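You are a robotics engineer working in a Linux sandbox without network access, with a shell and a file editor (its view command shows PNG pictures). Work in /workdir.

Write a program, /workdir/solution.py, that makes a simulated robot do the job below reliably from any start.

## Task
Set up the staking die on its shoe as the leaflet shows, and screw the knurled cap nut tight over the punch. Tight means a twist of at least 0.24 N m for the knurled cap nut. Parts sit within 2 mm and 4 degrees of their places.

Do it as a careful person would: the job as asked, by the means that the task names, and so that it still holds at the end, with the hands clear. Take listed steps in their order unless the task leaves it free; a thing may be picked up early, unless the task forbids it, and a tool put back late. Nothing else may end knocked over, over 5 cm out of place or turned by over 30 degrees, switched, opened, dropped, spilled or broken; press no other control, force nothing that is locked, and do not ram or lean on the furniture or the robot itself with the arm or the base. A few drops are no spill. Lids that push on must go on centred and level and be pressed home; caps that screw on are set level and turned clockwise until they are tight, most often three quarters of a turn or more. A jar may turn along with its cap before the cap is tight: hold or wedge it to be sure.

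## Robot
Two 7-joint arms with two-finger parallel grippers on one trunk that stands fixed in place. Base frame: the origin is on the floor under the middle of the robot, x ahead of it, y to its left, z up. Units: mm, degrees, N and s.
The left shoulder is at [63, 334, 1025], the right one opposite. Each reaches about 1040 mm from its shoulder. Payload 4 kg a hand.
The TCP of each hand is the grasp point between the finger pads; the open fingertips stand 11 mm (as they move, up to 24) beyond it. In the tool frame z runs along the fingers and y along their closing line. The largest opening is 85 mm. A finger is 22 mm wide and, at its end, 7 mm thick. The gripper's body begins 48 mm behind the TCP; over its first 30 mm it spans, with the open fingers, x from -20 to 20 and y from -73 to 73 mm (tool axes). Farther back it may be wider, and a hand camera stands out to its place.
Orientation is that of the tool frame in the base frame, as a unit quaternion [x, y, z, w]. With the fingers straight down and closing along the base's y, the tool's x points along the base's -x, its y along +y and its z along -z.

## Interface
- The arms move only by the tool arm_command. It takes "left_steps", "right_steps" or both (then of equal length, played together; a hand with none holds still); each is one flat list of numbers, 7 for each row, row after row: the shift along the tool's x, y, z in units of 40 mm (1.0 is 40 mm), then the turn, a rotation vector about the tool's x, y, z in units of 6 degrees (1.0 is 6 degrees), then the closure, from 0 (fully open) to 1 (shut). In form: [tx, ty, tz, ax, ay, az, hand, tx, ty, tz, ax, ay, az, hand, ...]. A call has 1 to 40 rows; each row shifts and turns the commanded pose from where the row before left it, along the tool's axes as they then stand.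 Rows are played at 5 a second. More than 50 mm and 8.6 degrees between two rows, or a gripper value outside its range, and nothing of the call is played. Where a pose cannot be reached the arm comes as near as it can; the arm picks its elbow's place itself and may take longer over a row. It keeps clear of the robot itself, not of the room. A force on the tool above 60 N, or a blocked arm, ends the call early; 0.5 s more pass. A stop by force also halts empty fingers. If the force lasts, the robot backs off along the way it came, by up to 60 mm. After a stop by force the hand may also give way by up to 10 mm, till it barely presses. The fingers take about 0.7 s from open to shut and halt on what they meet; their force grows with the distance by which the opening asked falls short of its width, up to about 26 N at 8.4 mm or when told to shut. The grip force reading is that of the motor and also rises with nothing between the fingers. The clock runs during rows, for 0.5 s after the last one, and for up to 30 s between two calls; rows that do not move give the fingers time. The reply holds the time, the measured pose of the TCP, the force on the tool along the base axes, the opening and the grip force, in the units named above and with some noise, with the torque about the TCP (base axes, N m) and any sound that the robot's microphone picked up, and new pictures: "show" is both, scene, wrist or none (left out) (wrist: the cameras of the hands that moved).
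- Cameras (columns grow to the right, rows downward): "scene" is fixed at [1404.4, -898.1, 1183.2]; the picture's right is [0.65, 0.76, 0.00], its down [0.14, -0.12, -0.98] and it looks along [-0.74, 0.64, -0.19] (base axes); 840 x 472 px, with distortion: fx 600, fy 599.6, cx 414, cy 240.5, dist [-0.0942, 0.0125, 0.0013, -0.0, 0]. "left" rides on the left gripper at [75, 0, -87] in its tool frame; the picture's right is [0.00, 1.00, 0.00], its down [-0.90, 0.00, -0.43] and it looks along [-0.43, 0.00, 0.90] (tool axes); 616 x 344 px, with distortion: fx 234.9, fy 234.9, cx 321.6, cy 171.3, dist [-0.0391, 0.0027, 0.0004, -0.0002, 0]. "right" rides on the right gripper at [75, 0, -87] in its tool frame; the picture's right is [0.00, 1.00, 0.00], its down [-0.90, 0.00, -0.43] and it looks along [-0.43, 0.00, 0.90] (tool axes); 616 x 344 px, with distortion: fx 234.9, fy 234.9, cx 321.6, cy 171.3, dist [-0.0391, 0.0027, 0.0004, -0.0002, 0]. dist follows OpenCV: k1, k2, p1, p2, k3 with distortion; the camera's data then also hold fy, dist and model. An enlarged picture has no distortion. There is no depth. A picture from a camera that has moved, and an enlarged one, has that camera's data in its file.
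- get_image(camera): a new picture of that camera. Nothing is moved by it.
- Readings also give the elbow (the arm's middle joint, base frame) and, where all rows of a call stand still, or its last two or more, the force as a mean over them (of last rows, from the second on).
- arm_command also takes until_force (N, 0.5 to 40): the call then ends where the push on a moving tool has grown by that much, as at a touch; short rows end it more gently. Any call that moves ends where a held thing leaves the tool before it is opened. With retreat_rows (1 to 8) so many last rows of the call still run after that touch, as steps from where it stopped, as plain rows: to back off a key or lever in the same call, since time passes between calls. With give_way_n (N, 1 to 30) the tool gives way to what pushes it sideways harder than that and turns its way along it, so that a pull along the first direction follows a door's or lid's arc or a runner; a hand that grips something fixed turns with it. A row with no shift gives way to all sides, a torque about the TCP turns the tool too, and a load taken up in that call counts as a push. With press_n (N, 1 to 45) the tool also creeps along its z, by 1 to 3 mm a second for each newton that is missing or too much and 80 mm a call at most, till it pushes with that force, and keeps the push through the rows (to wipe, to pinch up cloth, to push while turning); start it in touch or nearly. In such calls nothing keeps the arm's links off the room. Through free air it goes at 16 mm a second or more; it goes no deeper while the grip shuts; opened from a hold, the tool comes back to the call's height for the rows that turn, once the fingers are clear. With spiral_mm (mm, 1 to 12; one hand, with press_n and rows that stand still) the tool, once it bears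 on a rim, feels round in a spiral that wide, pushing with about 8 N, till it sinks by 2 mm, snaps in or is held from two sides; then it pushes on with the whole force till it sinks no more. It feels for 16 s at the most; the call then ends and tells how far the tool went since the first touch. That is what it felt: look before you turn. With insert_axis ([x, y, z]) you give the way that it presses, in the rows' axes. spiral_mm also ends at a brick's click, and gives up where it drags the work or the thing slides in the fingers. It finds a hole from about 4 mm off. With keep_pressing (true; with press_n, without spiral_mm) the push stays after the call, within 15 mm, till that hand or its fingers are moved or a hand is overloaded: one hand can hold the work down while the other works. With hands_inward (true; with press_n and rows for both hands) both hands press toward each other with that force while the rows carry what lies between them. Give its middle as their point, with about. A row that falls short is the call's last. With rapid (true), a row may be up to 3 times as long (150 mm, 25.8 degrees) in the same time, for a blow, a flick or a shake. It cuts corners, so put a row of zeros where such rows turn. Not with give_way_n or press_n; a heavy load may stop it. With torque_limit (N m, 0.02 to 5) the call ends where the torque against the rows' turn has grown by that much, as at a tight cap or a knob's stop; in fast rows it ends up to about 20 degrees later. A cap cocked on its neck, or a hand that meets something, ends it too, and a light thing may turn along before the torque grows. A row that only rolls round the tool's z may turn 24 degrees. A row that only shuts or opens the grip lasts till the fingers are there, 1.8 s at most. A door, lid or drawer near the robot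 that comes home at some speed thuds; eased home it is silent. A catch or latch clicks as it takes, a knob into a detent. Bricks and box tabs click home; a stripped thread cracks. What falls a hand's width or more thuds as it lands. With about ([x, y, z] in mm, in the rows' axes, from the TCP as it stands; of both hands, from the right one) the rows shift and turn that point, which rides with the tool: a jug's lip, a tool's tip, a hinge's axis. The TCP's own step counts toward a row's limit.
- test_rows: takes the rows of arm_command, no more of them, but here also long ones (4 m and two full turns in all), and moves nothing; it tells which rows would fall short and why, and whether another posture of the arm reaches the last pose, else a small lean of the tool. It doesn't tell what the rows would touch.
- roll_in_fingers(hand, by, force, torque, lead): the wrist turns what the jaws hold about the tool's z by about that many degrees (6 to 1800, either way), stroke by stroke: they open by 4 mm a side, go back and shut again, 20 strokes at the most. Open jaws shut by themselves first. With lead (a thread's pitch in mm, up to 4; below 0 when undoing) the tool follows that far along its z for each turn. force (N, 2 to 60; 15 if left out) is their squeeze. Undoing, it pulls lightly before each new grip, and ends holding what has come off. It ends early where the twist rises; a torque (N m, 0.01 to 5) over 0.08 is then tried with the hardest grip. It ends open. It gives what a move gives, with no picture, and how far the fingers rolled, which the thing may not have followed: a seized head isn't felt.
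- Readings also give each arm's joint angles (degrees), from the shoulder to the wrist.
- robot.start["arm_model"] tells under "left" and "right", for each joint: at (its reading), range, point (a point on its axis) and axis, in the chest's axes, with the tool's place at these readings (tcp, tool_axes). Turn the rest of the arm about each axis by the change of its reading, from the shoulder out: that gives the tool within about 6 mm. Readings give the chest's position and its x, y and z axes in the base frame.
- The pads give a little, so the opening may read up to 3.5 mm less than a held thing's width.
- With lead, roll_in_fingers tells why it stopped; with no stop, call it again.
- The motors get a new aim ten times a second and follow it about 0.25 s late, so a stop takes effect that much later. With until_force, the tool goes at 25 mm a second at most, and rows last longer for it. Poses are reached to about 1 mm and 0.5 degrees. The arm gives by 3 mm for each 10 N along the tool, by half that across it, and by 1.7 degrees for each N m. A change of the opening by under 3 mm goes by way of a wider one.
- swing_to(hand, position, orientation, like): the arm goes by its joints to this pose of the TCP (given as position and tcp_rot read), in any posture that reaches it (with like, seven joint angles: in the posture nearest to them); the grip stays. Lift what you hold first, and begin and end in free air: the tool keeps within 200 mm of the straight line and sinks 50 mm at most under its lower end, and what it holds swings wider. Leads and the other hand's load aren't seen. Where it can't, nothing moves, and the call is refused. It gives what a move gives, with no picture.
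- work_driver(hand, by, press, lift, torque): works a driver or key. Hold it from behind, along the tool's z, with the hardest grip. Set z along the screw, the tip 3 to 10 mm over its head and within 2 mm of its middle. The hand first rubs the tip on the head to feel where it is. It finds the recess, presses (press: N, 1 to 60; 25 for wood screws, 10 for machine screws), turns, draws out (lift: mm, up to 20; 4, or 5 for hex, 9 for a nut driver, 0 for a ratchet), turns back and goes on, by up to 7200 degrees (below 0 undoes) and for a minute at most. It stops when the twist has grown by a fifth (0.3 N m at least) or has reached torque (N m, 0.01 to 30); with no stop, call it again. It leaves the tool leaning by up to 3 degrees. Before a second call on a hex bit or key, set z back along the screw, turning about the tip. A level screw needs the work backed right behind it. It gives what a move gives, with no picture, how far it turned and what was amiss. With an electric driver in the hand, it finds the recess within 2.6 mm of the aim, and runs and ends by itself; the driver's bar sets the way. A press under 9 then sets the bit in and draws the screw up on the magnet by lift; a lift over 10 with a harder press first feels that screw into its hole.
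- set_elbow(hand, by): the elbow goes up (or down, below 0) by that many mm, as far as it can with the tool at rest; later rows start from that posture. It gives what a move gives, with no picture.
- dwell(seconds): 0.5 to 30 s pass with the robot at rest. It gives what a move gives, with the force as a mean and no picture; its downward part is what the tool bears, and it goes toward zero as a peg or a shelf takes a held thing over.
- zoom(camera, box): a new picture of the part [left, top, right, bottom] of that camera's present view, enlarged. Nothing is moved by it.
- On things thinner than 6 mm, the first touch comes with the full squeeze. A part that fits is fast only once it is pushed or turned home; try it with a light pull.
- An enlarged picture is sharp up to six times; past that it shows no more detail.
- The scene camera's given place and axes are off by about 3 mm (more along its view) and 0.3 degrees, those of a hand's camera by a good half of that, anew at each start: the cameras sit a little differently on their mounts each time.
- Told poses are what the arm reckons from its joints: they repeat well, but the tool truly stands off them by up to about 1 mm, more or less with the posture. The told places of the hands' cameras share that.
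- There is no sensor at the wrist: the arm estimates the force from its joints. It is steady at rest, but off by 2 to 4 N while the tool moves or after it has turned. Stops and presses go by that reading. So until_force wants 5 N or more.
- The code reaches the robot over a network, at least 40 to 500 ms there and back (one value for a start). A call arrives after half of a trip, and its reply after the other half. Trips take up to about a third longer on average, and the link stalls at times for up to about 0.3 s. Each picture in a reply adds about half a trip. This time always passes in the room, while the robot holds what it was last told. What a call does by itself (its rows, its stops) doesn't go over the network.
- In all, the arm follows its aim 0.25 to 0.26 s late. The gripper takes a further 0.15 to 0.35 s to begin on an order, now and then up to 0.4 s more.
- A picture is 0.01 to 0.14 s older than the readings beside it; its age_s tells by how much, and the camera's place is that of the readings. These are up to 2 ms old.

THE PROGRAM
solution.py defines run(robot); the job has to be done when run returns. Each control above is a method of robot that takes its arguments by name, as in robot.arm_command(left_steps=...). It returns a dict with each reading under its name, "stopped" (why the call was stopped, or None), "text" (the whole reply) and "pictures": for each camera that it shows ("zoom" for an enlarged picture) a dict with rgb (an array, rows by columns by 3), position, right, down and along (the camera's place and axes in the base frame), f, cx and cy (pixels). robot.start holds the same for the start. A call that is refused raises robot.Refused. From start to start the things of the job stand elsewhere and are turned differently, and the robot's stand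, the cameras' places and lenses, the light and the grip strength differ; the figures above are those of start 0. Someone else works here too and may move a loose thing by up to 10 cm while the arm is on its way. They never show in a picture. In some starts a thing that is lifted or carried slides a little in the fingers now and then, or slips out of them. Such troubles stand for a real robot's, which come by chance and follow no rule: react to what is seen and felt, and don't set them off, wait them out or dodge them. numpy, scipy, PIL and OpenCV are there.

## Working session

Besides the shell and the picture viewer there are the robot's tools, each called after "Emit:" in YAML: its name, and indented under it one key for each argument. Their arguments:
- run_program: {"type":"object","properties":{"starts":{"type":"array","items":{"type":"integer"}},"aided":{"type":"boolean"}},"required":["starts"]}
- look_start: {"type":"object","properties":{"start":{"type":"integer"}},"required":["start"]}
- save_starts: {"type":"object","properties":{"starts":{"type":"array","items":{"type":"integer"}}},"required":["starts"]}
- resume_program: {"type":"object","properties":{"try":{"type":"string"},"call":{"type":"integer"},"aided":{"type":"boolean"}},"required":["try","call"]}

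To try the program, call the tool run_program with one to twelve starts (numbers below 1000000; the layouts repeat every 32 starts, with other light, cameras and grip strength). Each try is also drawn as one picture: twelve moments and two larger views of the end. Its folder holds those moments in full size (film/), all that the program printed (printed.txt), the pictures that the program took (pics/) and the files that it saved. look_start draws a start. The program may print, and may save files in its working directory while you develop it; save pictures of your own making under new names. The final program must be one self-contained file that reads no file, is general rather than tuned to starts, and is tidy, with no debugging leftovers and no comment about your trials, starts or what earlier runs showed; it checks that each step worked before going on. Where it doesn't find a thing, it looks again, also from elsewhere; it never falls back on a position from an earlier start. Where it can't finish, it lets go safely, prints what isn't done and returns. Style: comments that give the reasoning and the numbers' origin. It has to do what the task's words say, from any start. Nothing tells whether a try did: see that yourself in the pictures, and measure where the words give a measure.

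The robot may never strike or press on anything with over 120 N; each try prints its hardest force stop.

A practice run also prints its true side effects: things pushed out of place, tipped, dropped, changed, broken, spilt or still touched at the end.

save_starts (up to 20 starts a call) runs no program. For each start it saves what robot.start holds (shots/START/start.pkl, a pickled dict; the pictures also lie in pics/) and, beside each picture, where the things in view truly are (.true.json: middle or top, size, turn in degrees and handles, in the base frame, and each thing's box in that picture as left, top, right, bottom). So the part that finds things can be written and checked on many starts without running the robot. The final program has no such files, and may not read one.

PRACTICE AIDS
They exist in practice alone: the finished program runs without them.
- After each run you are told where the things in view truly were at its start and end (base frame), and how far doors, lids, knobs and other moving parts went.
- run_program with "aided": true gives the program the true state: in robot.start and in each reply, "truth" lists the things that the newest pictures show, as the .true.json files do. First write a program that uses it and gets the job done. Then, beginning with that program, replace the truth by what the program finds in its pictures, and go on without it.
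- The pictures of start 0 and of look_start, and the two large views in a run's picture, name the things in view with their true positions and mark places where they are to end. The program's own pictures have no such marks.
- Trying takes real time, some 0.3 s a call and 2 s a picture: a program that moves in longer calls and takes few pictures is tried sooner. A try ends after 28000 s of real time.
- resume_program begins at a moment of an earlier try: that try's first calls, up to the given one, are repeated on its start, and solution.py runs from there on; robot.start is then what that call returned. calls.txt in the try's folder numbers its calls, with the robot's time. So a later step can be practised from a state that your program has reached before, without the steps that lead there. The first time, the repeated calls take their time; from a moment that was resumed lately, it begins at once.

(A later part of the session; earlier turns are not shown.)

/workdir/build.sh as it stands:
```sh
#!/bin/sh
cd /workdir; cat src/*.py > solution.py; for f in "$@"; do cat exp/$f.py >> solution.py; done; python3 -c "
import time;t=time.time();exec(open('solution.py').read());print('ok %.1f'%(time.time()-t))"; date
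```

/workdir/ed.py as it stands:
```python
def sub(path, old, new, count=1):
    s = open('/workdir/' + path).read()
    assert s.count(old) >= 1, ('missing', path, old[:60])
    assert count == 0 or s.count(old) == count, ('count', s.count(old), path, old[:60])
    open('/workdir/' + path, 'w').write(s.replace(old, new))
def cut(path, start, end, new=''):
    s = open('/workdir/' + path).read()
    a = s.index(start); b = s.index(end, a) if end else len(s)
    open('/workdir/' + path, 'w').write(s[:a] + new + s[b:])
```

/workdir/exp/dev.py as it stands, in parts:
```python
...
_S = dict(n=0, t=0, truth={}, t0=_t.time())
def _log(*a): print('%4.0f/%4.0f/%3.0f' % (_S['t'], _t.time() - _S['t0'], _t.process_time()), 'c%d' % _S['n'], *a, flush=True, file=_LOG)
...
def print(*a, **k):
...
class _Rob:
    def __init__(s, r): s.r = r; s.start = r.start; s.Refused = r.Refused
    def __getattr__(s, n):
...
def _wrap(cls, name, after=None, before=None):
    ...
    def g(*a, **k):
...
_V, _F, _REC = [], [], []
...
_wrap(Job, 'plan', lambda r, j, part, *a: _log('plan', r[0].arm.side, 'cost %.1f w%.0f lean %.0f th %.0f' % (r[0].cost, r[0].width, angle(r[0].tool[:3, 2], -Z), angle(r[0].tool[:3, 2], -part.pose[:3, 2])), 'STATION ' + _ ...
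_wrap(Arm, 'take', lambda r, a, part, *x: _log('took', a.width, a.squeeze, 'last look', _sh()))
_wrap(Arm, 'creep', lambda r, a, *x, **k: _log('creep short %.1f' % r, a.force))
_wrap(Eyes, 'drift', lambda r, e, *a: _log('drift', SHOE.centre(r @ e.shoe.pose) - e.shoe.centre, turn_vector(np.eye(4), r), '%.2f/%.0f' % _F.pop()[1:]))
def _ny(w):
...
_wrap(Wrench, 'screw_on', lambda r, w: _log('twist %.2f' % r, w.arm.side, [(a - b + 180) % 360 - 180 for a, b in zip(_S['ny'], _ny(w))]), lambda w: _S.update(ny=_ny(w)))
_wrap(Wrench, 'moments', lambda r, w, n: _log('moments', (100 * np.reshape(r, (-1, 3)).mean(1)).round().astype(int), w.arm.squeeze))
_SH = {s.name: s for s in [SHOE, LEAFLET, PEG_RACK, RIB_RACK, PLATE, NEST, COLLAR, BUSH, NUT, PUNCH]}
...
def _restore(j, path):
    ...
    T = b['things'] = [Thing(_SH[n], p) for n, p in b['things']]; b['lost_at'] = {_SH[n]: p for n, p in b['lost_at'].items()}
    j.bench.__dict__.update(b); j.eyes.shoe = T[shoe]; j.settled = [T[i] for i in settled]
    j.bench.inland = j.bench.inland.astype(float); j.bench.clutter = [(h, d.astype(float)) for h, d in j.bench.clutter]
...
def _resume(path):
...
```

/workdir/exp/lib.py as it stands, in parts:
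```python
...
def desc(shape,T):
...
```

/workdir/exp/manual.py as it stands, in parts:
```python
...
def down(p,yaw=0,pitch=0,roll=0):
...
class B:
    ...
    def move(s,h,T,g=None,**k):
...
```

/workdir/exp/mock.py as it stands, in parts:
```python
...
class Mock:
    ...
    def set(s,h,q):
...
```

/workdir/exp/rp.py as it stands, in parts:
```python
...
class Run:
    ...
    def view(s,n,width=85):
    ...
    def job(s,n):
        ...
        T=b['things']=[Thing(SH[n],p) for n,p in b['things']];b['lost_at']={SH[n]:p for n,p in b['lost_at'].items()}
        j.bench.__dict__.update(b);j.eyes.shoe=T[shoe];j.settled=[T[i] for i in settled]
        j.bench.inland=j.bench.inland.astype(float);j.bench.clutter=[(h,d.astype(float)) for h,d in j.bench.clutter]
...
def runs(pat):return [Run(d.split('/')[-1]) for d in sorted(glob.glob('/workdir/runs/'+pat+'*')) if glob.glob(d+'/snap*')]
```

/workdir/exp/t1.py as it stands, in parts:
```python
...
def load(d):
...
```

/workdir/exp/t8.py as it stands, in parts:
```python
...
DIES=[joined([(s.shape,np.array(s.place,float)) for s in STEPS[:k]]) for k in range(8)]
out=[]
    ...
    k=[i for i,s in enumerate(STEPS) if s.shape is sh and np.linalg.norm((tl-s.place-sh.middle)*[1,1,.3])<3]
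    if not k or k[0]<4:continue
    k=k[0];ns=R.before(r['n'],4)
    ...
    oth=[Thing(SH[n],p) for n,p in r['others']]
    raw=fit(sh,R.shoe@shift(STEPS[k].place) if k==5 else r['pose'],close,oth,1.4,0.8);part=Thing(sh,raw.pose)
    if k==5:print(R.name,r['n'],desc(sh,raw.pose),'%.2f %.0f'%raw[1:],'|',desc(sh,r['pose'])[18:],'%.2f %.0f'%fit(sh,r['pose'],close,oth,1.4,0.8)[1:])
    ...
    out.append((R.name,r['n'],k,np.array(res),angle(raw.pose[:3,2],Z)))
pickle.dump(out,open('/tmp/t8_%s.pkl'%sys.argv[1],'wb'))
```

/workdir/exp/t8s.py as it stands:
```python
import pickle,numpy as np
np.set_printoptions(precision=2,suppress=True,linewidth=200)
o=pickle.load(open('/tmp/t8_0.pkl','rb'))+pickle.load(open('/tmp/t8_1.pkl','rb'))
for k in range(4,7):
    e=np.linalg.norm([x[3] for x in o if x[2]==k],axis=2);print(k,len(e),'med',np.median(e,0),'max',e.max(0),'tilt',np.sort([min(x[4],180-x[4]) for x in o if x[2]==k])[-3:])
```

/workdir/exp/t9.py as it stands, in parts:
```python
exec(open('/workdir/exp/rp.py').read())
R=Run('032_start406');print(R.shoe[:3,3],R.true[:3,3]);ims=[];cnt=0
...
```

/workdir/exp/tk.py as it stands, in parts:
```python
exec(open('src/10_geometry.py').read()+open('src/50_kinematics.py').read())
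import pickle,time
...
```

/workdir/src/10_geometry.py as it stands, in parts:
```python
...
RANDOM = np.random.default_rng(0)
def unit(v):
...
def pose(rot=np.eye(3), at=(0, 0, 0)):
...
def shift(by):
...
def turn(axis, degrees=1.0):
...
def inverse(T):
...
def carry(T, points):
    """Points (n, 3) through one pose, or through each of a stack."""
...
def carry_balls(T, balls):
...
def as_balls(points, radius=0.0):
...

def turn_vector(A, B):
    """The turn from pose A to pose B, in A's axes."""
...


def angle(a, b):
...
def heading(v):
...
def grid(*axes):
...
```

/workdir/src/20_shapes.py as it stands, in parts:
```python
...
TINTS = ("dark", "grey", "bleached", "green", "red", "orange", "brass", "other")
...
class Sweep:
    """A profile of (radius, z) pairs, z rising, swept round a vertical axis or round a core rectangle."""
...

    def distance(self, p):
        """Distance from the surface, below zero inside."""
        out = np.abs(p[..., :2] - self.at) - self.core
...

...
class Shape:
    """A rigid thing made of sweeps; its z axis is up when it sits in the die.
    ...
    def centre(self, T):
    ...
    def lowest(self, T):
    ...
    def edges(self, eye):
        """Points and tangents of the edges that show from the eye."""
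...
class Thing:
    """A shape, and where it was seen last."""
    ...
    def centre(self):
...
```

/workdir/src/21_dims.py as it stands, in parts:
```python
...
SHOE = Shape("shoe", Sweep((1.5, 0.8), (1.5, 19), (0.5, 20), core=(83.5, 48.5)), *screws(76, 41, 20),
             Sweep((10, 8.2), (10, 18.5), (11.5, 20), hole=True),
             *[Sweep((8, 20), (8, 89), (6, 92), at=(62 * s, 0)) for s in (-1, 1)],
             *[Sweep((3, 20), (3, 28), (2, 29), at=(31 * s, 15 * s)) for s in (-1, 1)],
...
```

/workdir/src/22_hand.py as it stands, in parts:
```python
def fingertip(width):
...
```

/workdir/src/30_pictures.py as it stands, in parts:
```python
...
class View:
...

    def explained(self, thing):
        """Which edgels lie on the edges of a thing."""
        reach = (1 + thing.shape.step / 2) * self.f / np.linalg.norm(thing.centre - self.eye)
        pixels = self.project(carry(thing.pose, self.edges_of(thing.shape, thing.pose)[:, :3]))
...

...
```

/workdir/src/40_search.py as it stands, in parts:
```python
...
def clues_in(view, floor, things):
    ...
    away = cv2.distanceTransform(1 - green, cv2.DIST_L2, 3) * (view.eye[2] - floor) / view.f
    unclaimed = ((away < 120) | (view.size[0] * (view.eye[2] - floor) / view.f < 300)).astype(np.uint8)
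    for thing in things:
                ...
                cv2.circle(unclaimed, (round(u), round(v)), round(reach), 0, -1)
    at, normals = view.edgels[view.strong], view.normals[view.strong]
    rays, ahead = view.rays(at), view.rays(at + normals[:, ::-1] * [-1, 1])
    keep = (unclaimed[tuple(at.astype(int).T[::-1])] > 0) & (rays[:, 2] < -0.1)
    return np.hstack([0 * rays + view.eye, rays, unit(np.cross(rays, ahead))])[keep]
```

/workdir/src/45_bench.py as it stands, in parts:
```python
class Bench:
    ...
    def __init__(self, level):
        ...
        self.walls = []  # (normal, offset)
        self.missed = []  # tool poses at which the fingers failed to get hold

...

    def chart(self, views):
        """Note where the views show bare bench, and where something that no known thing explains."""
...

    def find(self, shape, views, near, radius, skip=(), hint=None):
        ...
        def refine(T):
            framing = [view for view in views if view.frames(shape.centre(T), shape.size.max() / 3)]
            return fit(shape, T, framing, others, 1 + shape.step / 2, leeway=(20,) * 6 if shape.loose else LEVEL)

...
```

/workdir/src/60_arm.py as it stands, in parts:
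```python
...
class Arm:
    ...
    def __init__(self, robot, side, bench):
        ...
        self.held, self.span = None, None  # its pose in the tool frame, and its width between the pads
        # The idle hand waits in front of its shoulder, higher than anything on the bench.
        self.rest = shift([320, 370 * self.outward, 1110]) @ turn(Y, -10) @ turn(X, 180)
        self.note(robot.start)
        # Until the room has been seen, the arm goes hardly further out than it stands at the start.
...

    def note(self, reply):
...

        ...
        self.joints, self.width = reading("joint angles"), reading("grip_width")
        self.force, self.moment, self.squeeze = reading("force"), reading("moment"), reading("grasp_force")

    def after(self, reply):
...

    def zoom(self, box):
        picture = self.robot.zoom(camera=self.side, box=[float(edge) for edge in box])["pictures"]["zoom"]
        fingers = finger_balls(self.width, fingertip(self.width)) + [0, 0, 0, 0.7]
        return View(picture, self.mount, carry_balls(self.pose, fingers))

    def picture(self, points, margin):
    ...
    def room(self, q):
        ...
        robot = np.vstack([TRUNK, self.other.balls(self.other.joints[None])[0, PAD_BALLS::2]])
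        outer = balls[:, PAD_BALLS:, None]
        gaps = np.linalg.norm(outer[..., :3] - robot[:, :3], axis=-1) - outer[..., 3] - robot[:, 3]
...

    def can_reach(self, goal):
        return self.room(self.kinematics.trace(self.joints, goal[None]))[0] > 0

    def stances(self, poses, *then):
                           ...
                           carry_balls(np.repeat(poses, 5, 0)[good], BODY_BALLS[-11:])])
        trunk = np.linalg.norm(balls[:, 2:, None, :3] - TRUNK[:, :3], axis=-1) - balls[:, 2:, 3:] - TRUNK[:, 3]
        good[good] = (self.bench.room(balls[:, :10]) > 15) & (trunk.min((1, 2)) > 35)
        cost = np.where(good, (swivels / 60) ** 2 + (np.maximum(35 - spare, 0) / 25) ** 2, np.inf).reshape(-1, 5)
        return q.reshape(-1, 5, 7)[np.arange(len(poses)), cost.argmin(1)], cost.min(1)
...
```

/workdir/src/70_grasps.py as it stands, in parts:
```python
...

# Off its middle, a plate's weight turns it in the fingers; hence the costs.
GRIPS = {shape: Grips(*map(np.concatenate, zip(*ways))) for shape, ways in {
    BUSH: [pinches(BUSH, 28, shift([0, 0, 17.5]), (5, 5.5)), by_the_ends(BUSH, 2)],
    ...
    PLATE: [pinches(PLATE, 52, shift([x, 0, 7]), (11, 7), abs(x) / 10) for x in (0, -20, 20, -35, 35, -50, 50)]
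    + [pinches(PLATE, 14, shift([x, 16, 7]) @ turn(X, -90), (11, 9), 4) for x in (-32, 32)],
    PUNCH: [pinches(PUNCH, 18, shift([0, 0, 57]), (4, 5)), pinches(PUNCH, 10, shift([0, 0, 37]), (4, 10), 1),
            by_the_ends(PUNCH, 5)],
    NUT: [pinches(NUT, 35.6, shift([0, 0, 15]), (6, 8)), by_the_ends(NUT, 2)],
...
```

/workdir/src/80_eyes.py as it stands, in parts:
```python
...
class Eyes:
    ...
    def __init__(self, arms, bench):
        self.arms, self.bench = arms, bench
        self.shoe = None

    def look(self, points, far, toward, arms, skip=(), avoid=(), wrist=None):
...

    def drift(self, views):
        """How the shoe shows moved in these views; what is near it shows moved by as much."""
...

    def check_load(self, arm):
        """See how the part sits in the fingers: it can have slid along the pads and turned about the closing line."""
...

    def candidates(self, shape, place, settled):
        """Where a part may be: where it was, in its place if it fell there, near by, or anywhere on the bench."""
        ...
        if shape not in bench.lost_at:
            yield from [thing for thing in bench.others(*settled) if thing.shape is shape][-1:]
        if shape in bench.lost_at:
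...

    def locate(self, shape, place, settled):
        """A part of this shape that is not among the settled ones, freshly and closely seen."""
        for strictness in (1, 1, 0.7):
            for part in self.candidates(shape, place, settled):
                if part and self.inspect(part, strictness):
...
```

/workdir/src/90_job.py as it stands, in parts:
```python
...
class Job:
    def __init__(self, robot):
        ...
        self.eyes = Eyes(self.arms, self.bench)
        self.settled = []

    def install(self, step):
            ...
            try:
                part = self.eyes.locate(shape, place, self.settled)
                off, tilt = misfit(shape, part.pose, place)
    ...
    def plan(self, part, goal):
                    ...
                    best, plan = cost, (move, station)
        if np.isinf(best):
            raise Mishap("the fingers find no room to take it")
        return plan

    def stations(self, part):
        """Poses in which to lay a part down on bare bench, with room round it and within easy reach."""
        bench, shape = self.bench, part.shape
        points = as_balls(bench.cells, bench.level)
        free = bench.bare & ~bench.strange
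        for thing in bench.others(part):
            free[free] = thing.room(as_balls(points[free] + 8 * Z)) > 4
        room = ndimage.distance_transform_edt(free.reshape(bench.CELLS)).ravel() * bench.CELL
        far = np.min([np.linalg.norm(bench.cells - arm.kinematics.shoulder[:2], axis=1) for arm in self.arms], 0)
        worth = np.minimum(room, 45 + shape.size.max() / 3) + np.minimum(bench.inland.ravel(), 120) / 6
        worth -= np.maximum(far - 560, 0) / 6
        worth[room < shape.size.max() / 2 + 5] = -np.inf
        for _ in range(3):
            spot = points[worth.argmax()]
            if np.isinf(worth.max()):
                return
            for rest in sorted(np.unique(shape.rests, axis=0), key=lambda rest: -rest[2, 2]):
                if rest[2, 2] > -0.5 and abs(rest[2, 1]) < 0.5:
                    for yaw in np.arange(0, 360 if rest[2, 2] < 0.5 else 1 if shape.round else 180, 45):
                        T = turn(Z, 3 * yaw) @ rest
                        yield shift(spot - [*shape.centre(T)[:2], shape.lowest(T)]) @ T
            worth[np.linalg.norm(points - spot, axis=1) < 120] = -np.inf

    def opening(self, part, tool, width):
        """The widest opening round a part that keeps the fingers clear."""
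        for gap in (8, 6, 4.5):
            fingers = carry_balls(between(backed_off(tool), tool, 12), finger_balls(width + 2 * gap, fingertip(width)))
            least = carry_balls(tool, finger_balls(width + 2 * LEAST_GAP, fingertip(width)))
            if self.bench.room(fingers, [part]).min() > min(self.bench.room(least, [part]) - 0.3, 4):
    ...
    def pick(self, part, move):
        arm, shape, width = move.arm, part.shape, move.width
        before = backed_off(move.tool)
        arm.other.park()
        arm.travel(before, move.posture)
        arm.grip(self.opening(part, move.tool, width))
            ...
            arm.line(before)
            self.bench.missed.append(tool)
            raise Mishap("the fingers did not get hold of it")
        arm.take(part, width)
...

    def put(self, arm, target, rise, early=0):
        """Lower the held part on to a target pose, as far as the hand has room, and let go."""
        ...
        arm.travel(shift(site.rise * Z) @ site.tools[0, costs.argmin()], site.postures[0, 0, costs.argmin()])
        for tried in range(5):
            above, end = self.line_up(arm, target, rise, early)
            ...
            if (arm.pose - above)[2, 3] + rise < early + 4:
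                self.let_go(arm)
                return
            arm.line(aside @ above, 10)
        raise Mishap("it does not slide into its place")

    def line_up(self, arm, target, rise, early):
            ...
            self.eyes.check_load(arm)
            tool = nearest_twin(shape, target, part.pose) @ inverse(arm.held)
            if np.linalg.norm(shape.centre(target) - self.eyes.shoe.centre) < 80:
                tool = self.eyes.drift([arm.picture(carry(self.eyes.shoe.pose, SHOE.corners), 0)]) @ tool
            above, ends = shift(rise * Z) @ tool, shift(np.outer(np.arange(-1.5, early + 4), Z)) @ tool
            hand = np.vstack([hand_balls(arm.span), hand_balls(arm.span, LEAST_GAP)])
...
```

View /workdir/v/m.png

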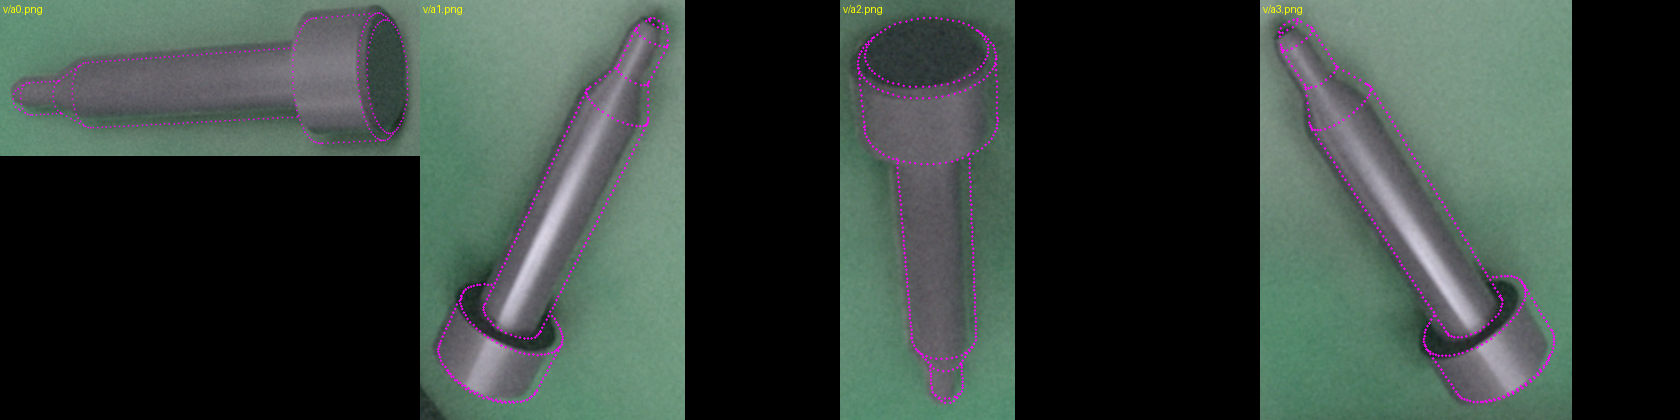

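```bash
cd /workdir && python3 - <<'E'
from ed import *
sub('src/30_pictures.py','''    def explained(self, thing):
        """Which edgels lie on the edges of a thing."""
        reach = (1 + thing.shape.step / 2) * self.f''','''    def explained(self, thing, within):
        """Which edgels lie within so many mm of a thing's edges."""
        reach = (within + thing.shape.step / 2) * self.f''')
cut('exp/t8.py',"    raw=fit(","pickle.dump(out","""    place=R.shoe@shift(STEPS[k].place)
    if k==6:place=R.shoe@shift([0,0,tl[2]-12.5])
    part=Thing(sh,place);o2=[t for t in oth if np.abs(carry(inverse(R.shoe),t.centre[None])[0,:2]/[70,10]).max()>1]+[part]
    for v in wide:v.strengths*=~v.explained(part,2.5)
    told=[v.told for v in close];res=[];tilts=[]
    for w,lw,sk in((3,3,.05),(2,1.5,.3)):
        for c,v,t in zip(close,wide,told):
            s=fit(DIES[k],R.shoe,[v],o2,w,.1,leeway=(.1,.1,.3,lw,lw,lw),size_known=sk)
            if s.merit<150:print('weak',R.name,r['n'],k,s[1:])
            c.told=R.shoe@inverse(s.pose)@t if s.merit>120 else t
        s=fit(sh,place,close,oth,1+sh.step/2,.7);res.append(sh.centre(inverse(R.shoe)@s.pose)-tl)
    out.append((R.name,r['n'],k,np.array(res),angle(s.pose[:3,2],Z)))
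""")
sub('exp/t8.py',"if not k or k[0]<4:continue","if not k:continue")
sub('exp/t8s.py',"range(4,7)","range(7)")
E
export OMP_NUM_THREADS=1; time (python3 exp/t8.py 0 & python3 exp/t8.py 1; wait); python3 exp/t8s.py
```

```text
0 11 med [0.84 0.84] max [1.05 1.06] tilt [0.34 0.36 0.47]
1 11 med [0.42 0.42] max [0.76 0.76] tilt [0.18 0.2  0.31]
2 11 med [0.51 0.51] max [0.76 0.76] tilt [0.1  0.23 0.34]
3 11 med [0.47 0.46] max [0.94 0.95] tilt [0.14 0.2  0.21]
4 11 med [0.61 0.65] max [0.96 0.89] tilt [0.44 0.48 0.92]
5 13 med [0.84 0.84] max [1.13 1.14] tilt [0.41 0.48 0.49]
6 23 med [0.98 0.98] max [1.5  1.52] tilt [0.79 0.89 1.01]
real	1m10.147s
user	2m8.475s
sys	0m0.943s
```

```bash
cd /workdir && python3 - <<'E'
from ed import *
# composite die + per-view registration
sub('src/20_shapes.py','''    def distance(self, p):
        """Distance from the surface, below zero inside."""''','''    def moved(self, by):
        return Sweep(*zip(self.r, self.z + by[2]), at=self.at + by[:2], core=self.core, hole=self.hole)

    def distance(self, p):
        """Distance from the surface, below zero inside."""''')
cut('src/80_eyes.py','    def drift(','    def check_load','''    def drift(self, view, part):
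        """How the die, as far as it is built, shows moved in a view; a part on it shows moved by as much."""
        if np.linalg.norm((part.centre - self.shoe.centre)[:2]) > 80:
            return np.eye(4)
        built, back = [self.shoe, *self.settled], inverse(self.shoe.pose)
        sweeps = [sweep.moved((back @ thing.pose)[:3, 3]) for thing in built for sweep in thing.shape.sweeps]
        view.strengths *= ~view.explained(part, 2.5)  # or its edges would pass for the die's
        sighting = fit(Shape("die", *sweeps, usual=0.5, **dict.fromkeys(TINTS, 1)), self.shoe.pose, [view],
                       self.bench.others(*built), 3, 0.1, (0.15, 0.15, 0.4, 3, 3, 3), size_known=0.05)
        moved = np.linalg.norm(SHOE.centre(sighting.pose) - self.shoe.centre)
        return sighting.pose @ back if sighting.merit > 120 and moved < 5 else np.eye(4)

    def inspect(self, part, strictness=1.0):
        """Look closely at a part from two sides and put its pose right; False if it isn't there."""
        shape, centre, close, wide = part.shape, part.centre, [], []
        nearest = min((arm.kinematics.shoulder - centre for arm in self.arms), key=np.linalg.norm)
        lying = shape.round and abs(part.pose[2, 2]) < 0.7  # then look at both of its ends
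        across = heading(part.pose[:3, 2]) if lying else heading(nearest) + RANDOM.uniform(70, 110)
        for azimuth in (across, across + 180):
            arm = self.look(carry(part.pose, shape.balls[::6, :3]), 210, slanted(azimuth, 28), self.arms, [part],
                            [view.eye - centre for view in close])
            close.append(arm.picture(carry(part.pose, shape.corners), 12))
            wide.append(arm.picture(centre[None], 110))
            close[-1].told = inverse(self.drift(wide[-1], part)) @ close[-1].told
        sighting = self.bench.find(shape, close, centre, 12 + shape.size.max() / 4, [part], part.pose)
        found = sighting.share > 0.36 * strictness and sighting.merit > 100 * strictness
        if found:
            above = shape.lowest(sighting.pose) - self.bench.level
            part.pose = shift(-above * (above < 3) * Z) @ sighting.pose  # all but on the bench is on it
        else:
            self.bench.lose(part)
        self.bench.chart(wide)
        return found

''')
sub('src/80_eyes.py','''        self.shoe = None
''','''        self.shoe, self.settled = None, []  # and the parts that have been seen in their places on it
''')
sub('src/80_eyes.py','def candidates(self, shape, place, settled)','def candidates(self, shape, place)')
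sub('src/80_eyes.py','bench.others(*settled)','bench.others(*self.settled)')
sub('src/80_eyes.py','def locate(self, shape, place, settled)','def locate(self, shape, place)')
sub('src/80_eyes.py','self.candidates(shape, place, settled)','self.candidates(shape, place)')
sub('src/90_job.py','self.eyes.locate(shape, place, self.settled)','self.eyes.locate(shape, place)')
sub('src/90_job.py','        self.settled = []\n','        self.settled = self.eyes.settled\n')
sub('src/90_job.py','''            tool = nearest_twin(shape, target, part.pose) @ inverse(arm.held)
            if np.linalg.norm(shape.centre(target) - self.eyes.shoe.centre) < 80:
                tool = self.eyes.drift([arm.picture(carry(self.eyes.shoe.pose, SHOE.corners), 0)]) @ tool
''','''            drift = self.eyes.drift(arm.picture(carry(self.eyes.shoe.pose, SHOE.corners), 0), part)
            tool = drift @ nearest_twin(shape, target, part.pose) @ inverse(arm.held)
''')
sub('src/90_job.py','''                self.let_go(arm)
                return
            arm.line(aside''','''                self.let_go(arm)
                part.pose = nearest_twin(shape, target, part.pose)
                return
            arm.line(aside''')
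sub('src/45_bench.py','1 + shape.step / 2, leeway=(20,) * 6 if shape.loose else LEVEL)','1 + shape.step / 2, 0.8, (20,) * 6 if shape.loose else LEVEL)')
cut('src/40_search.py','    unclaimed = (','    at, normals','''    near = ((away < 120) | (view.size[0] * (view.eye[2] - floor) / view.f < 300)).astype(np.uint8)
    claimed = np.zeros(len(view.edgels), bool)
    for thing in things:
        if thing.shape is LEAFLET:  # its drawings would pass for parts
            outline = cv2.convexHull(view.project(carry(thing.pose, LEAFLET.corners)).astype(np.int32))
            cv2.polylines(cv2.fillConvexPoly(near, outline, 0), [outline], True, 0, 12)
        elif view.frames(thing.centre, thing.shape.size.max() / 2):
            claimed |= view.explained(thing, 1.2)
''')
sub('src/40_search.py','keep = (unclaimed[tuple(at.astype(int).T[::-1])] > 0) & (rays[:, 2] < -0.1)','keep = (near[tuple(at.astype(int).T[::-1])] > 0) & ~claimed[view.strong] & (rays[:, 2] < -0.1)')
# F
sub('src/70_grasps.py','''# Off its middle, a plate's weight turns it in the fingers; hence the costs.
''','''# At a lean near 35 degrees the punch's head would hide its point from the hand's camera.
PUNCH_LEANS = np.r_[-180:20:7.5, 52.5:180:7.5]
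# Off its middle, a plate's weight turns it in the fingers; hence the costs.
''')
sub('src/70_grasps.py','''    PUNCH: [pinches(PUNCH, 18, shift([0, 0, 57]), (4, 5)), pinches(PUNCH, 10, shift([0, 0, 37]), (4, 10), 1),
            by_the_ends(PUNCH, 5)],''','''    PUNCH: [pinches(PUNCH, 18, shift([0, 0, 57]), (4, 5), 0, PUNCH_LEANS),
            pinches(PUNCH, 10, shift([0, 0, 37]), (4, 10), 1, PUNCH_LEANS), by_the_ends(PUNCH, 5)],''')
# G
sub('src/60_arm.py','''    def zoom(self, box):
''','''    def zoom(self, box):
        if not self.still:  # after a move the arm goes on settling by 2 or 3 mm
            self.after(self.robot.dwell(seconds=0.5))
            self.still = True
''')
sub('src/60_arm.py','''        self.force, self.moment, self.squeeze = reading("force"), reading("moment"), reading("grasp_force")
''','''        self.force, self.moment, self.still = reading("force"), reading("moment"), False
''')
sub('exp/dev.py',"a.width, a.squeeze,","a.width,");sub('exp/dev.py',", w.arm.squeeze))","))")
for f in('exp/dev.py','exp/rp.py'):
    s=open(f).read().replace('j.settled = [','j.settled[:] = [').replace('j.settled=[','j.settled[:]=[');open(f,'w').write(s)
E
./lg.sh 032_start387 "c18[0-9] inspect" 9; ./lg.sh 032_start395 "c21[0-9] inspect" 9; ls runs/032_start387/snap* runs/032_start395/snap* | sed 's/.*snap//' | tr '\n' ' '
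```

```text
c187 inspect punch plate True [563.6 156.5 814.2] y0 t0.2 0.82/1253 0.82/1253 [([565, 155, 814], 0)]
c193 inspect punch True [789.9 -26.4 746.8] y-109 t84.2 0.61/275 0.60/272 [([791, -27, 747], 84)]
c193 plan right cost 1.5 w18 lean 24 th 60 
c199 creep short 0.6 [-1.5 -1.4 1.2]
c200 took 17.9 33.8 last look 0.55/128
c201 >> punch: the right arm found no clear way
c205 load shift [-1. 0.6 -1.4] turn [0.3 0.2 -0.6] [513. 25.1 777.8] y1 t84.2 0.54/110 0.53/110 [([513, 24, 778], 84)]
c207 creep short 1.8 [-0.6 -3. 3.7]
c216 inspect punch True [510.8 23.1 746.8] y-1 t84.4 0.61/272 0.60/265 [([512, 22, 747], 84)]
c216 plan right cost 0.9 w18 lean 2 th 82 
c215 inspect punch plate True [578.5 -8.4 813.8] y135 t0.1 0.72/966 0.71/941 [([579, -7, 814], 0)]
c222 inspect punch True [760. -153.6 746. ] y-38 t84.3 0.54/230 0.54/229 [([761, -152, 747], 84)]
c222 plan right cost 3 w18 lean 6 th 90 
c227 creep short 1 [-0.6 -0.3 0.4]
c228 took 17.5 27.2 last look 0.51/117
c229 >> punch: the right arm found no clear way
c233 load shift [-0.4 0.2 -1.1] turn [-0. -0.7 0.6] [451.1 -60.7 777.7] y-0 t84.7 0.38/64 0.38/64 [([453, -59, 778], 84)]
c235 creep short 2.1 [0.3 -1.4 5.1]
c244 inspect punch True [452.2 -59. 746.2] y-1 t84.7 0.53/228 0.53/227 [([454, -58, 747], 84)]
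c244 plan left cost 0.9 w18 lean 2 th 83 
043.gz 049.gz 063.gz 070.gz 078.gz 091.gz 098.gz 106.gz 124.gz 135.gz 141.gz 154.gz 161.gz 167.gz 180.gz 187.gz 193.gz 209.gz 216.gz 232.gz 239.gz 246.gz 259.gz 266.gz 391.gz 043.gz 052.gz 065.gz 074.gz 080.gz 095.gz 103.gz 110.gz 123.gz 133.gz 140.gz 153.gz 161.gz 170.gz 188.gz 195.gz 208.gz 215.gz 222.gz 237.gz 244.gz 261.gz 269.gz 275.gz 288.gz 295.gz 468.gz 
```

```bash
cd /workdir && cat > exp/t10.py <<'E'
exec(open('/workdir/exp/rp.py').read())
for name,sn,cn in(('032_start387',193,201),('032_start395',222,229)):
    R=Run(name);j=R.job(sn);part=[t for t in j.bench.things if t.shape is PUNCH][-1]
    for n,side,q,T,poses,q1,T1 in R.rows:
        a=j.arms[side=='right']
        if sn<n<=cn:
            a.note(a.robot.set(side,q1))
            if n==cn-1:a.take(part,18)
    a=j.arms[1];a.width=18;print(name,'other parked',a.other.parked,'room now',a.room(a.joints[None]),a.joints,a.kinematics.room(a.joints))
    a.other.park()
    st=STEPS[5];target=j.eyes.shoe.pose@shift(st.place)
    site=Site([a],part,shift(8*Z)@target,52,Grips(inverse(a.held)[None],[18],[0]));site.work_out(np.array([0]))
    costs=site.costs[0,0]+np.abs(site.postures[0,0]-a.joints).max(1)/250
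    for i in np.argsort(costs)[:4]:
        goal=shift(52*Z)@site.tools[0,i];q=a.kinematics.trace(site.postures[0,0,i],goal[None])[0]
        try:r=a.route(goal,q,[0,10,15,20,25,30]);r=[c[2,3].round() for c in r[0]],len(r[1])
        except NoWay:r='noway'
        print(costs[i].round(2),q.round(),a.room(q[None]),r)
E
export OMP_NUM_THREADS=1; time python3 exp/t10.py
```

```text
032_start387 other parked True room now [9.35] [ 12.9  69.7   0.6  36.6 -23.4  62.7  67.3] 24.6
0.92 [68. 62. -1. 60. 64. 74. 62.] [-1.83] noway
0.98 [66. 53. -1. 81. 78. 59. 54.] [8.] ([np.float64(799.0), np.float64(1079.0), np.float64(1079.0), np.float64(903.0)], 0)
0.99 [ 23.  49.   1.  93. -92.  49. -46.] [7.99] ([np.float64(799.0), np.float64(874.0), np.float64(903.0), np.float64(903.0)], 0)
1.04 [ 21.  55.   1.  76. -74.  63. -56.] [8.] ([np.float64(799.0), np.float64(874.0), np.float64(903.0), np.float64(903.0)], 0)
032_start395 other parked False room now [-66.32] [ 14.6  73.8   0.7  22.6   3.7  80.  -53. ] 10.600000000000001
2.94 [ -12.   74.  -34.  128. -139.   80. -144.] [4.19] noway
3.01 [ -21.   73.  -35.  117. -114.   61. -162.] [5.14] ([np.float64(799.0), np.float64(1019.0), np.float64(1019.0), np.float64(891.0)], 2)
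inf [999. 999. 999. 999. 999. 999. 999.] [-inf] noway
inf [999. 999. 999. 999. 999. 999. 999.] [-inf] noway
real	0m10.541s
user	0m10.063s
sys	0m0.463s
```

```bash
cd /workdir && python3 - <<'E'
from ed import *
cut('src/90_job.py','    def put(self','        for tried in range(5):','''    def bring_over(self, arm, target, rise, early):
        """Carry the held part to above a target pose, turned so that the hand has room to go down."""
        grip = Grips(inverse(arm.held)[None], [arm.span], [0])
        for short in early + np.array([0, 2, 5]):
            site = Site([arm], arm.load, shift(short * Z) @ target, rise - short, grip)
            site.work_out(np.array([0]))
            costs = site.costs[0, 0] + np.abs(site.postures[0, 0] - arm.joints).max(1) / 250
            for twin in np.argsort(costs)[:min(np.isfinite(costs).sum(), 4)]:
                with suppress(NoWay):
                    return arm.travel(shift(site.rise * Z) @ site.tools[0, twin], site.postures[0, 0, twin])
        raise Mishap("it can't be put there as it is held")

    def put(self, arm, target, rise, early=0):
        """Lower the held part on to a target pose, as far as the hand has room, and let go."""
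        part, shape = arm.load, arm.load.shape
        self.bring_over(arm, target, rise, early)
''')
sub('src/90_job.py','''            self.bench.missed.append(tool)
''','')
sub('src/90_job.py','''        before = backed_off(move.tool)
''','''        before = backed_off(move.tool)
        self.bench.tried.append(move.tool)
''')
sub('src/45_bench.py','self.missed = []  # tool poses at which the fingers failed to get hold','self.tried = []  # grasps so far: a part that is still there after one is better taken another way')
sub('src/70_grasps.py','missed','tried',0)
cut('src/60_arm.py','        trunk = np.linalg.norm','        cost = np.where(good','''        robot = np.vstack([TRUNK + [0, 0, 0, 20], self.other.resting])
        good[good] = (self.bench.room(balls[:, :10]) > 15) & (least_gap(balls[:, 2:], robot) > 15)
''')
cut('src/60_arm.py','        outer = balls[:, PAD','    def can_reach','''        return np.minimum(self.bench.room(balls, [self.load]), least_gap(balls[:, PAD_BALLS:], robot) - 10)

''')
sub('src/10_geometry.py','''def turn_vector(A, B):''','''def least_gap(sets, balls):
    """How near each set of balls (..., n, 4) comes to these balls."""
    sets = sets[..., None, :]
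    return (np.linalg.norm(sets[..., :3] - balls[:, :3], axis=-1) - sets[..., 3] - balls[:, 3]).min((-2, -1))


def turn_vector(A, B):''')
sub('src/60_arm.py','''        self.rest = shift([320, 370 * self.outward, 1110]) @ turn(Y, -10) @ turn(X, 180)
''','''        self.rest = shift([320, 370 * self.outward, 1210]) @ turn(Y, -20) @ turn(X, 180)
        self.resting = np.vstack([self.kinematics.balls(self.kinematics.solve(self.rest[None], 0))[0],
                                  carry_balls(self.rest, hand_balls(85)[PAD_BALLS::3])])
''')
sub('src/60_arm.py',"higher than anything on the bench.","higher than the other's wrist at work.")
E
cat > exp/t11.py <<'E'
exec(open('/workdir/exp/rp.py').read())
for R in runs('032'):
    j=R.job(min(R.snaps) if '397' not in R.name else 158);row=[]
    for a in j.arms:
        q,c=a.stances(a.rest[None]);row+=[q[0].round(),c.round(1),a.kinematics.forward(q)[1][0,3].round()]
    for a in sorted(j.arms,key=lambda a:-np.linalg.norm((a.pose-a.rest)[:3,3])):a.park()
    if R.name[-1] in '17':print(R.name,*row,j.arms[0].robot.log)
    if '397' in R.name:
        part=[t for t in j.bench.things if t.shape is PLATE][-1];m,s=j.plan(part,Site(j.arms,part,j.eyes.shoe.pose@shift([0,0,60]),40));print(m.arm.side,m.cost,s);m.arm.travel(backed_off(m.tool),m.posture)
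E
export OMP_NUM_THREADS=1; time python3 exp/t11.py
```

```text
032_start387 [-14. -20.   0.  95.  -5.  85.  14.] [0.] [ -81.  299. 1420.] [-15. -20.  -0.  95.  -5.  86.  14.] [0.] [ -81. -299. 1420.] ['rr', 'rS', 'lr']
032_start391 [-14. -20.   0.  95.  -5.  85.  14.] [0.] [ -81.  299. 1420.] [-15. -20.  -0.  95.  -5.  86.  14.] [0.] [ -81. -299. 1420.] ['rS', 'lr']
032_start397 [-15. -20.   0.  95.  -5.  86.  14.] [0.] [ -81.  299. 1420.] [-15. -20.  -0.  95.  -5.  86.  14.] [0.] [ -81. -299. 1420.] ['lS', 'rr']
right 0.3549893154381017 None
032_start407 [-15. -20.   0.  95.  -5.  85.  14.] [0.] [ -81.  299. 1420.] [-15. -20.  -0.  95.  -5.  86.  14.] [0.] [ -81. -299. 1420.] ['rS', 'lr']
real	0m2.743s
user	0m2.513s
sys	0m0.119s
```

```bash
cd /workdir && python3 - <<'E'
from ed import *
sub('src/45_bench.py','''    def chart(self, views):''','''    def clearing(self, part):
        """A map of how far the bench is bare round each spot, but for this part."""
        free = self.bare & ~self.strange
        for thing in self.others(part):
            free[free] = thing.room(as_balls(as_balls(self.cells[free], self.level + 8))) > 4
        return ndimage.distance_transform_edt(free.reshape(self.CELLS)) * self.CELL

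    def chart(self, views):''')
cut('src/90_job.py','        points = as_balls(bench.cells','        far = np.min','''        points, room = as_balls(bench.cells, bench.level), bench.clearing(part).ravel()
''')
sub('src/90_job.py','''        if np.isinf(best):
            raise Mishap("the fingers find no room to take it")
        return plan
''','''        if np.isinf(best):
            self.nudge(part)
            raise Mishap("it was hemmed in and has been pushed aside")
        return plan

    def nudge(self, part):
        """Push a part out into the open with the shut fingers, by its side or by a hole in it."""
        bench, shape, hand = self.bench, part.shape, hand_balls(0)
        azimuth, back, aside, yaw = grid(np.arange(0, 360, 30), np.arange(0, shape.size.max() / 2 + 25, 4),
                                         np.array([0, -0.2, 0.2]) * shape.size.max(), np.arange(0, 360, 90)).T
        ahead = shift([*part.centre[:2], shape.lowest(part.pose) + 4.5 + fingertip(0)]) @ turn(Z, azimuth)
        tools = ahead @ shift(np.outer(aside, Y) - np.outer(back, X)) @ turn(Z, yaw) @ turn(X, 180)
        fingers, ways = carry_balls(inverse(part.pose) @ tools, hand), 50 * ahead[:, :3, 0]
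        good = (shape.distance(fingers[..., :3]) - fingers[..., 3]).min(1) > 1
        for by in (0 * ways, ways / 3, ways / 1.5, ways, 20 * Z, 45 * Z):
            good[good] = bench.room(carry_balls((shift(by) @ tools)[good], hand), [part]) > 1
        if not good.any():
            raise Mishap("the fingers find no room to take or push it")
        tools, ways, clearing = tools[good], ways[good], np.minimum(bench.clearing(part), 30)
        outlines = [carry(shift(share * ways) @ part.pose, shape.balls[:, :3]) for share in (0.5, 1)]
        cost = RANDOM.normal((back / 20 + np.abs(aside) / 8)[good]) - bench.read(clearing, np.hstack(outlines)).mean(1)
        postures, strains = zip(*[arm.stances(tools, backed_off(tools), shift(ways) @ tools) for arm in self.arms])
        hand, best = divmod((cost + strains).argmin(), len(cost))
        arm = self.arms[hand]
        arm.other.park()
        arm.travel(backed_off(tools[best]), postures[hand][best])
        arm.grip(0)
        if arm.creep(tools[best]) < 2.5:
            arm.creep(shift(ways[best]) @ tools[best])
            arm.line(shift(-2 * unit(ways[best])) @ arm.pose)
        arm.line(backed_off(arm.pose), 10)
''')
sub('src/70_grasps.py','''(11, 9), 4) for x in (-32, 32)],''','''(11, 9), 4) for x in (-32, 32)]
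    + [pinches(PLATE, 23.6, shift([0, 0, 21]) @ turn(Z, yaw), (5, 7), 4) for yaw in (0, 90)],''')
sub('exp/dev.py',"_wrap(Arm, 'take'","_wrap(Job, 'nudge', None, lambda j, p: _log('NUDGE', p.shape.name))\n_wrap(Arm, 'take'")
E
cat > exp/t12.py <<'E'
exec(open('/workdir/exp/rp.py').read())
R=Run('032_start398');print(sorted(R.snaps)[:14])
j=R.job(109);part=[t for t in j.bench.things if t.shape is NEST][-1];print(desc(NEST,part.pose))
Arm.creep=lambda a,g,**k:(print('creep',a.side,g[:3,3]),a.line(g),0)[2]
t=time.time();j.nudge(part);print(time.time()-t)
def solve(part,st):
    for i in range(6):
        t=time.time()
        try:m,s=j.plan(part,Site(j.arms,part,j.eyes.shoe.pose@shift(st.place)@shift(st.early*Z),st.rise))
        except Mishap as e:print(e);break
        print('  ',m.arm.side,'%.1f w%.0f lean %.0f'%(m.cost,m.width,angle(m.tool[:3,2],-Z)),s and desc(part.shape,s.pose),'%.1fs'%(time.time()-t))
        if not s:break
        part.pose=s.pose
for st in(STEPS[1],STEPS[4],STEPS[0],STEPS[6],STEPS[5]):
    sh=st.shape;part=[t for t in j.bench.things if t.shape is sh][-1];T0=part.pose;c=sh.centre(next(j.stations(part)))
    T=turn(Z,30)@turn(Y,9 if sh is PLATE else 0)@turn(X,180);part.pose=shift([*c[:2],740-sh.lowest(T)])@T;print(desc(sh,part.pose));solve(part,st);part.pose=T0
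E
export OMP_NUM_THREADS=1; time python3 exp/t12.py
```

```text
[46, 55, 68, 75, 82, 91, 109, 115, 121, 127, 133, 139, 145, 151]
orange nest plate  [548.7 -33.5 747.8] yaw 168.7 tilt 179.9
creep right [508.77 -76.38 768.84]
creep right [552.07 -51.38 768.84]
0.3354618549346924
orange nest plate  [564.  -64.  747.6] yaw 30.0 tilt 180.0
   left 5.1 w56 lean 45 orange nest plate  [564.  -64.  783.1] yaw 45.0 tilt 90.0 1.5s
   left 6.5 w56 lean 75 None 0.5s
punch plate        [978.1 154.9 755.3] yaw 30.0 tilt 171.0
the left arm found no clear way
brass anvil bush   [636.  180.  751.8] yaw 30.0 tilt 180.0
   right 5.5 w28 lean 53 brass anvil bush   [ 552.  -124.   754.1] yaw 135.0 tilt 90.0 1.2s
   right 5.3 w28 lean 38 None 0.5s
knurled cap nut    [640.  176.  752.5] yaw 30.0 tilt 180.0
   right 5.1 w36 lean 45 knurled cap nut    [640.  176.  757.6] yaw 45.0 tilt 90.0 1.2s
   left 2.9 w36 lean 22 None 0.2s
black staking punc [644.  172.  771.5] yaw 30.0 tilt 180.0
   right 6.5 w10 lean 45 black staking punc [644.  172.  746.9] yaw 0.0 tilt 84.0 0.6s
   left 0.9 w18 lean 9 None 0.3s
real	0m9.072s
user	0m8.915s
sys	0m0.156s
```

```bash
cd /workdir && cat > exp/t13.py <<'E'
exec(open('/workdir/exp/rp.py').read())
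ims=[]
for name,sn in(('032_start398',109),('032_start387',91),('032_start395',110),('032_start402',None)):
    R=Run(name);j=R.job(sn or sorted(R.snaps)[6]);part=[t for t in j.bench.things if t.shape is NEST][-1]
    c=j.bench.clearing(part);im=np.dstack([np.clip(c*2,0,255),(c>0)*100,(j.bench.inland>0)*100]).astype('uint8')
    for t in j.bench.things:
        p=((carry(t.pose,t.shape.rims[:,:3])[:,:2]-j.bench.CORNER)/4).round().astype(int);p=p[(p>=0).all(1)&(p<j.bench.CELLS).all(1)];im[p[:,0],p[:,1]]=255
    ims.append(im[::-1,::-1])
Image.fromarray(np.hstack(ims)).save('v/m.png')
E
export OMP_NUM_THREADS=1; python3 exp/t13.py
```

```text
(no output)
```

View /workdir/v/m.png

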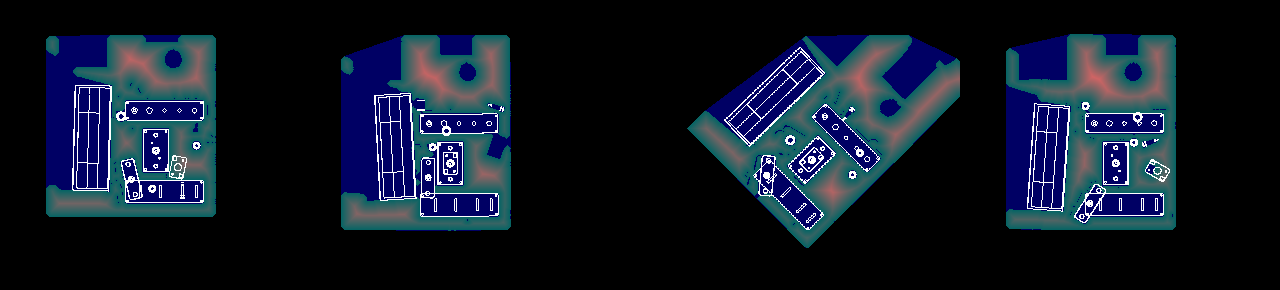

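```bash
cd /workdir && python3 - <<'E'
from ed import *
sub('src/45_bench.py','''        free = self.bare & ~self.strange
''','''        free = ndimage.binary_closing((self.bare & ~self.strange).reshape(self.CELLS), np.ones((2, 2))).ravel()
''')
sub('src/90_job.py','worth[room < shape.size.max() / 2 + 5] = -np.inf','worth[room < shape.size[1] / 2 + 20] = -np.inf')
sub('src/90_job.py','''                        yield shift(spot - [*shape.centre(T)[:2], shape.lowest(T)]) @ T
''','''                        T = shift(spot - [*shape.centre(T)[:2], shape.lowest(T)]) @ T
                        if bench.read(clearing, carry(T, shape.balls[:, :3])).min() > 6:
                            yield T
''')
sub('src/90_job.py','''        points, room = as_balls(bench.cells, bench.level), bench.clearing(part).ravel()
''','''        clearing = bench.clearing(part)
        points, room = as_balls(bench.cells, bench.level), clearing.ravel()
''')
cut('src/90_job.py','        azimuth, back, aside, yaw = grid','        for by in (0 * ways','''        azimuth, yaw, *spot = grid(np.arange(0, 360, 30), np.arange(0, 360, 90), -np.arange(0, size / 2 + 25, 4),
                                   [0, -size / 5, size / 5], [4.5, 10]).T
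        ahead = shift([*part.centre[:2], shape.lowest(part.pose) + fingertip(0)]) @ turn(Z, azimuth)
        tools, ways = ahead @ shift(np.transpose(spot)) @ turn(Z, yaw) @ turn(X, 180), 50 * ahead[:, :3, 0]
        fingers = carry_balls(inverse(part.pose) @ shift([0 * ways, ways / 5]) @ tools, hand[:PAD_BALLS])
        before, soon = (shape.distance(fingers[..., :3]) - fingers[..., 3]).min(-1)
        good = (before > 1) & (soon < -2)
''')
sub('src/90_job.py','bench, shape, hand = self.bench, part.shape, hand_balls(0)','bench, shape, size, hand = self.bench, part.shape, part.shape.size.max(), hand_balls(0)')
sub('src/90_job.py','''        tools, ways, clearing = tools[good], ways[good], np.minimum(bench.clearing(part), 30)
        outlines = [carry(shift(share * ways) @ part.pose, shape.balls[:, :3]) for share in (0.5, 1)]
        cost = RANDOM.normal((back / 20 + np.abs(aside) / 8)[good]) - bench.read(clearing, np.hstack(outlines)).mean(1)
''','''        tools, ways = tools[good], ways[good]
        track = np.hstack([carry(shift(share * ways) @ part.pose, shape.balls[:, :3]) for share in (0.5, 1)])
        crowding = np.exp(-bench.read(bench.clearing(part), track) / 12).mean(1)
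        cost = RANDOM.normal(50 * crowding + np.abs(spot[1][good]) / 8)  # by chance, a second push goes another way
''')
E
export OMP_NUM_THREADS=1; time python3 exp/t12.py
```

```text
[46, 55, 68, 75, 82, 91, 109, 115, 121, 127, 133, 139, 145, 151]
orange nest plate  [548.7 -33.5 747.8] yaw 168.7 tilt 179.9
creep left [493.24  -1.49 774.34]
creep left [536.55 -26.49 774.34]
0.46160888671875
orange nest plate  [564.  -64.  747.6] yaw 30.0 tilt 180.0
   left 5.1 w56 lean 45 orange nest plate  [564.  -64.  783.1] yaw 45.0 tilt 90.0 1.5s
   left 6.5 w56 lean 75 None 0.5s
punch plate        [638.1 170.9 755.3] yaw 30.0 tilt 171.0
   right 2.4 w52 lean 44 punch plate        [640.  172.  819.8] yaw -90.0 tilt 90.0 5.7s
   left 7.7 w52 lean 37 None 1.9s
brass anvil bush   [636.  180.  751.8] yaw 30.0 tilt 180.0
   right 5.5 w28 lean 53 brass anvil bush   [ 552.  -124.   754.1] yaw 135.0 tilt 90.0 1.3s
   right 5.3 w28 lean 38 None 0.5s
knurled cap nut    [640.  176.  752.5] yaw 30.0 tilt 180.0
   right 5.1 w36 lean 45 knurled cap nut    [640.  176.  757.6] yaw 45.0 tilt 90.0 1.2s
   left 2.9 w36 lean 22 None 0.2s
black staking punc [648.  172.  771.5] yaw 30.0 tilt 180.0
   right 6.5 w10 lean 45 black staking punc [648.  172.  746.9] yaw 0.0 tilt 84.0 0.6s
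   left 1.0 w18 lean 9 None 0.3s
real	0m14.615s
user	0m14.469s
sys	0m0.144s
```

```bash
cd /workdir && cat exp/q.py | head -20; cat > exp/q.py <<'E'
_resume('/workdir/runs/032_start398/snap109.gz')
E
python3 - <<'E'
from ed import *
sub('exp/dev.py',"s.start = r.start; s.Refused = r.Refused","""s.start = dict(r.start); s.Refused = r.Refused; s.start['pictures'] = r.start['pictures'] if 'left' in r.start.get('pictures', {}) and 'right' in r.start['pictures'] else {h: r.get_image(camera=h)['pictures'][h] for h in ('left', 'right')}""")
sub('exp/dev.py',"""_wrap(Eyes, 'drift', lambda r, e, *a: _log('drift', SHOE.centre(r @ e.shoe.pose) - e.shoe.centre, turn_vector(np.eye(4), r), '%.2f/%.0f' % _F.pop()[1:]))""","""_wrap(Eyes, 'drift', lambda r, e, *a: len(_F) > _S['nf'] and _log('drift', SHOE.centre(r @ e.shoe.pose) - e.shoe.centre, turn_vector(np.eye(4), r), '%.2f/%.0f' % _F.pop()[1:]), lambda *a: _S.update(nf=len(_F)))""")
E
./build.sh dev q; sed -n 108,111p runs/032_start398/calls.txt
```

```text
def run(robot):
    R=_Rob(robot);j=Job(R);j.bench.level=745;j.bench.walls=[]
    a=min(j.arms,key=lambda a:a.width);a.closure=1;K=a.kinematics;_print(a.side,a.joints,a.pose[:3,3],a.pose[:3,2],a.pose[:3,0])
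    a.line(shift(50*Z)@a.pose);q0=a.joints.copy();_print(q0)
    def tr(tag,q):
        n=_S['n'];c=a.can_swing(a.joints,q);ok=a.swing(q);_print(tag,ok,c,q,_S['n']-n,a.joints)
        n=_S['n'];_print('   back',a.swing(q0),_S['n']-n)
    for yaw in range(0,360,60):
        g=shift([564,35,900])@turn(Z,yaw)@turn(X,180);q,c=a.stances(g[None])
        if np.isfinite(c[0]):tr(yaw,K.trace(q[0],g[None])[0])
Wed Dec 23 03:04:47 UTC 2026
108 244.2 s zoom
109 244.3 s zoom
110 249.0 s arm_command
111 249.0 s zoom
```

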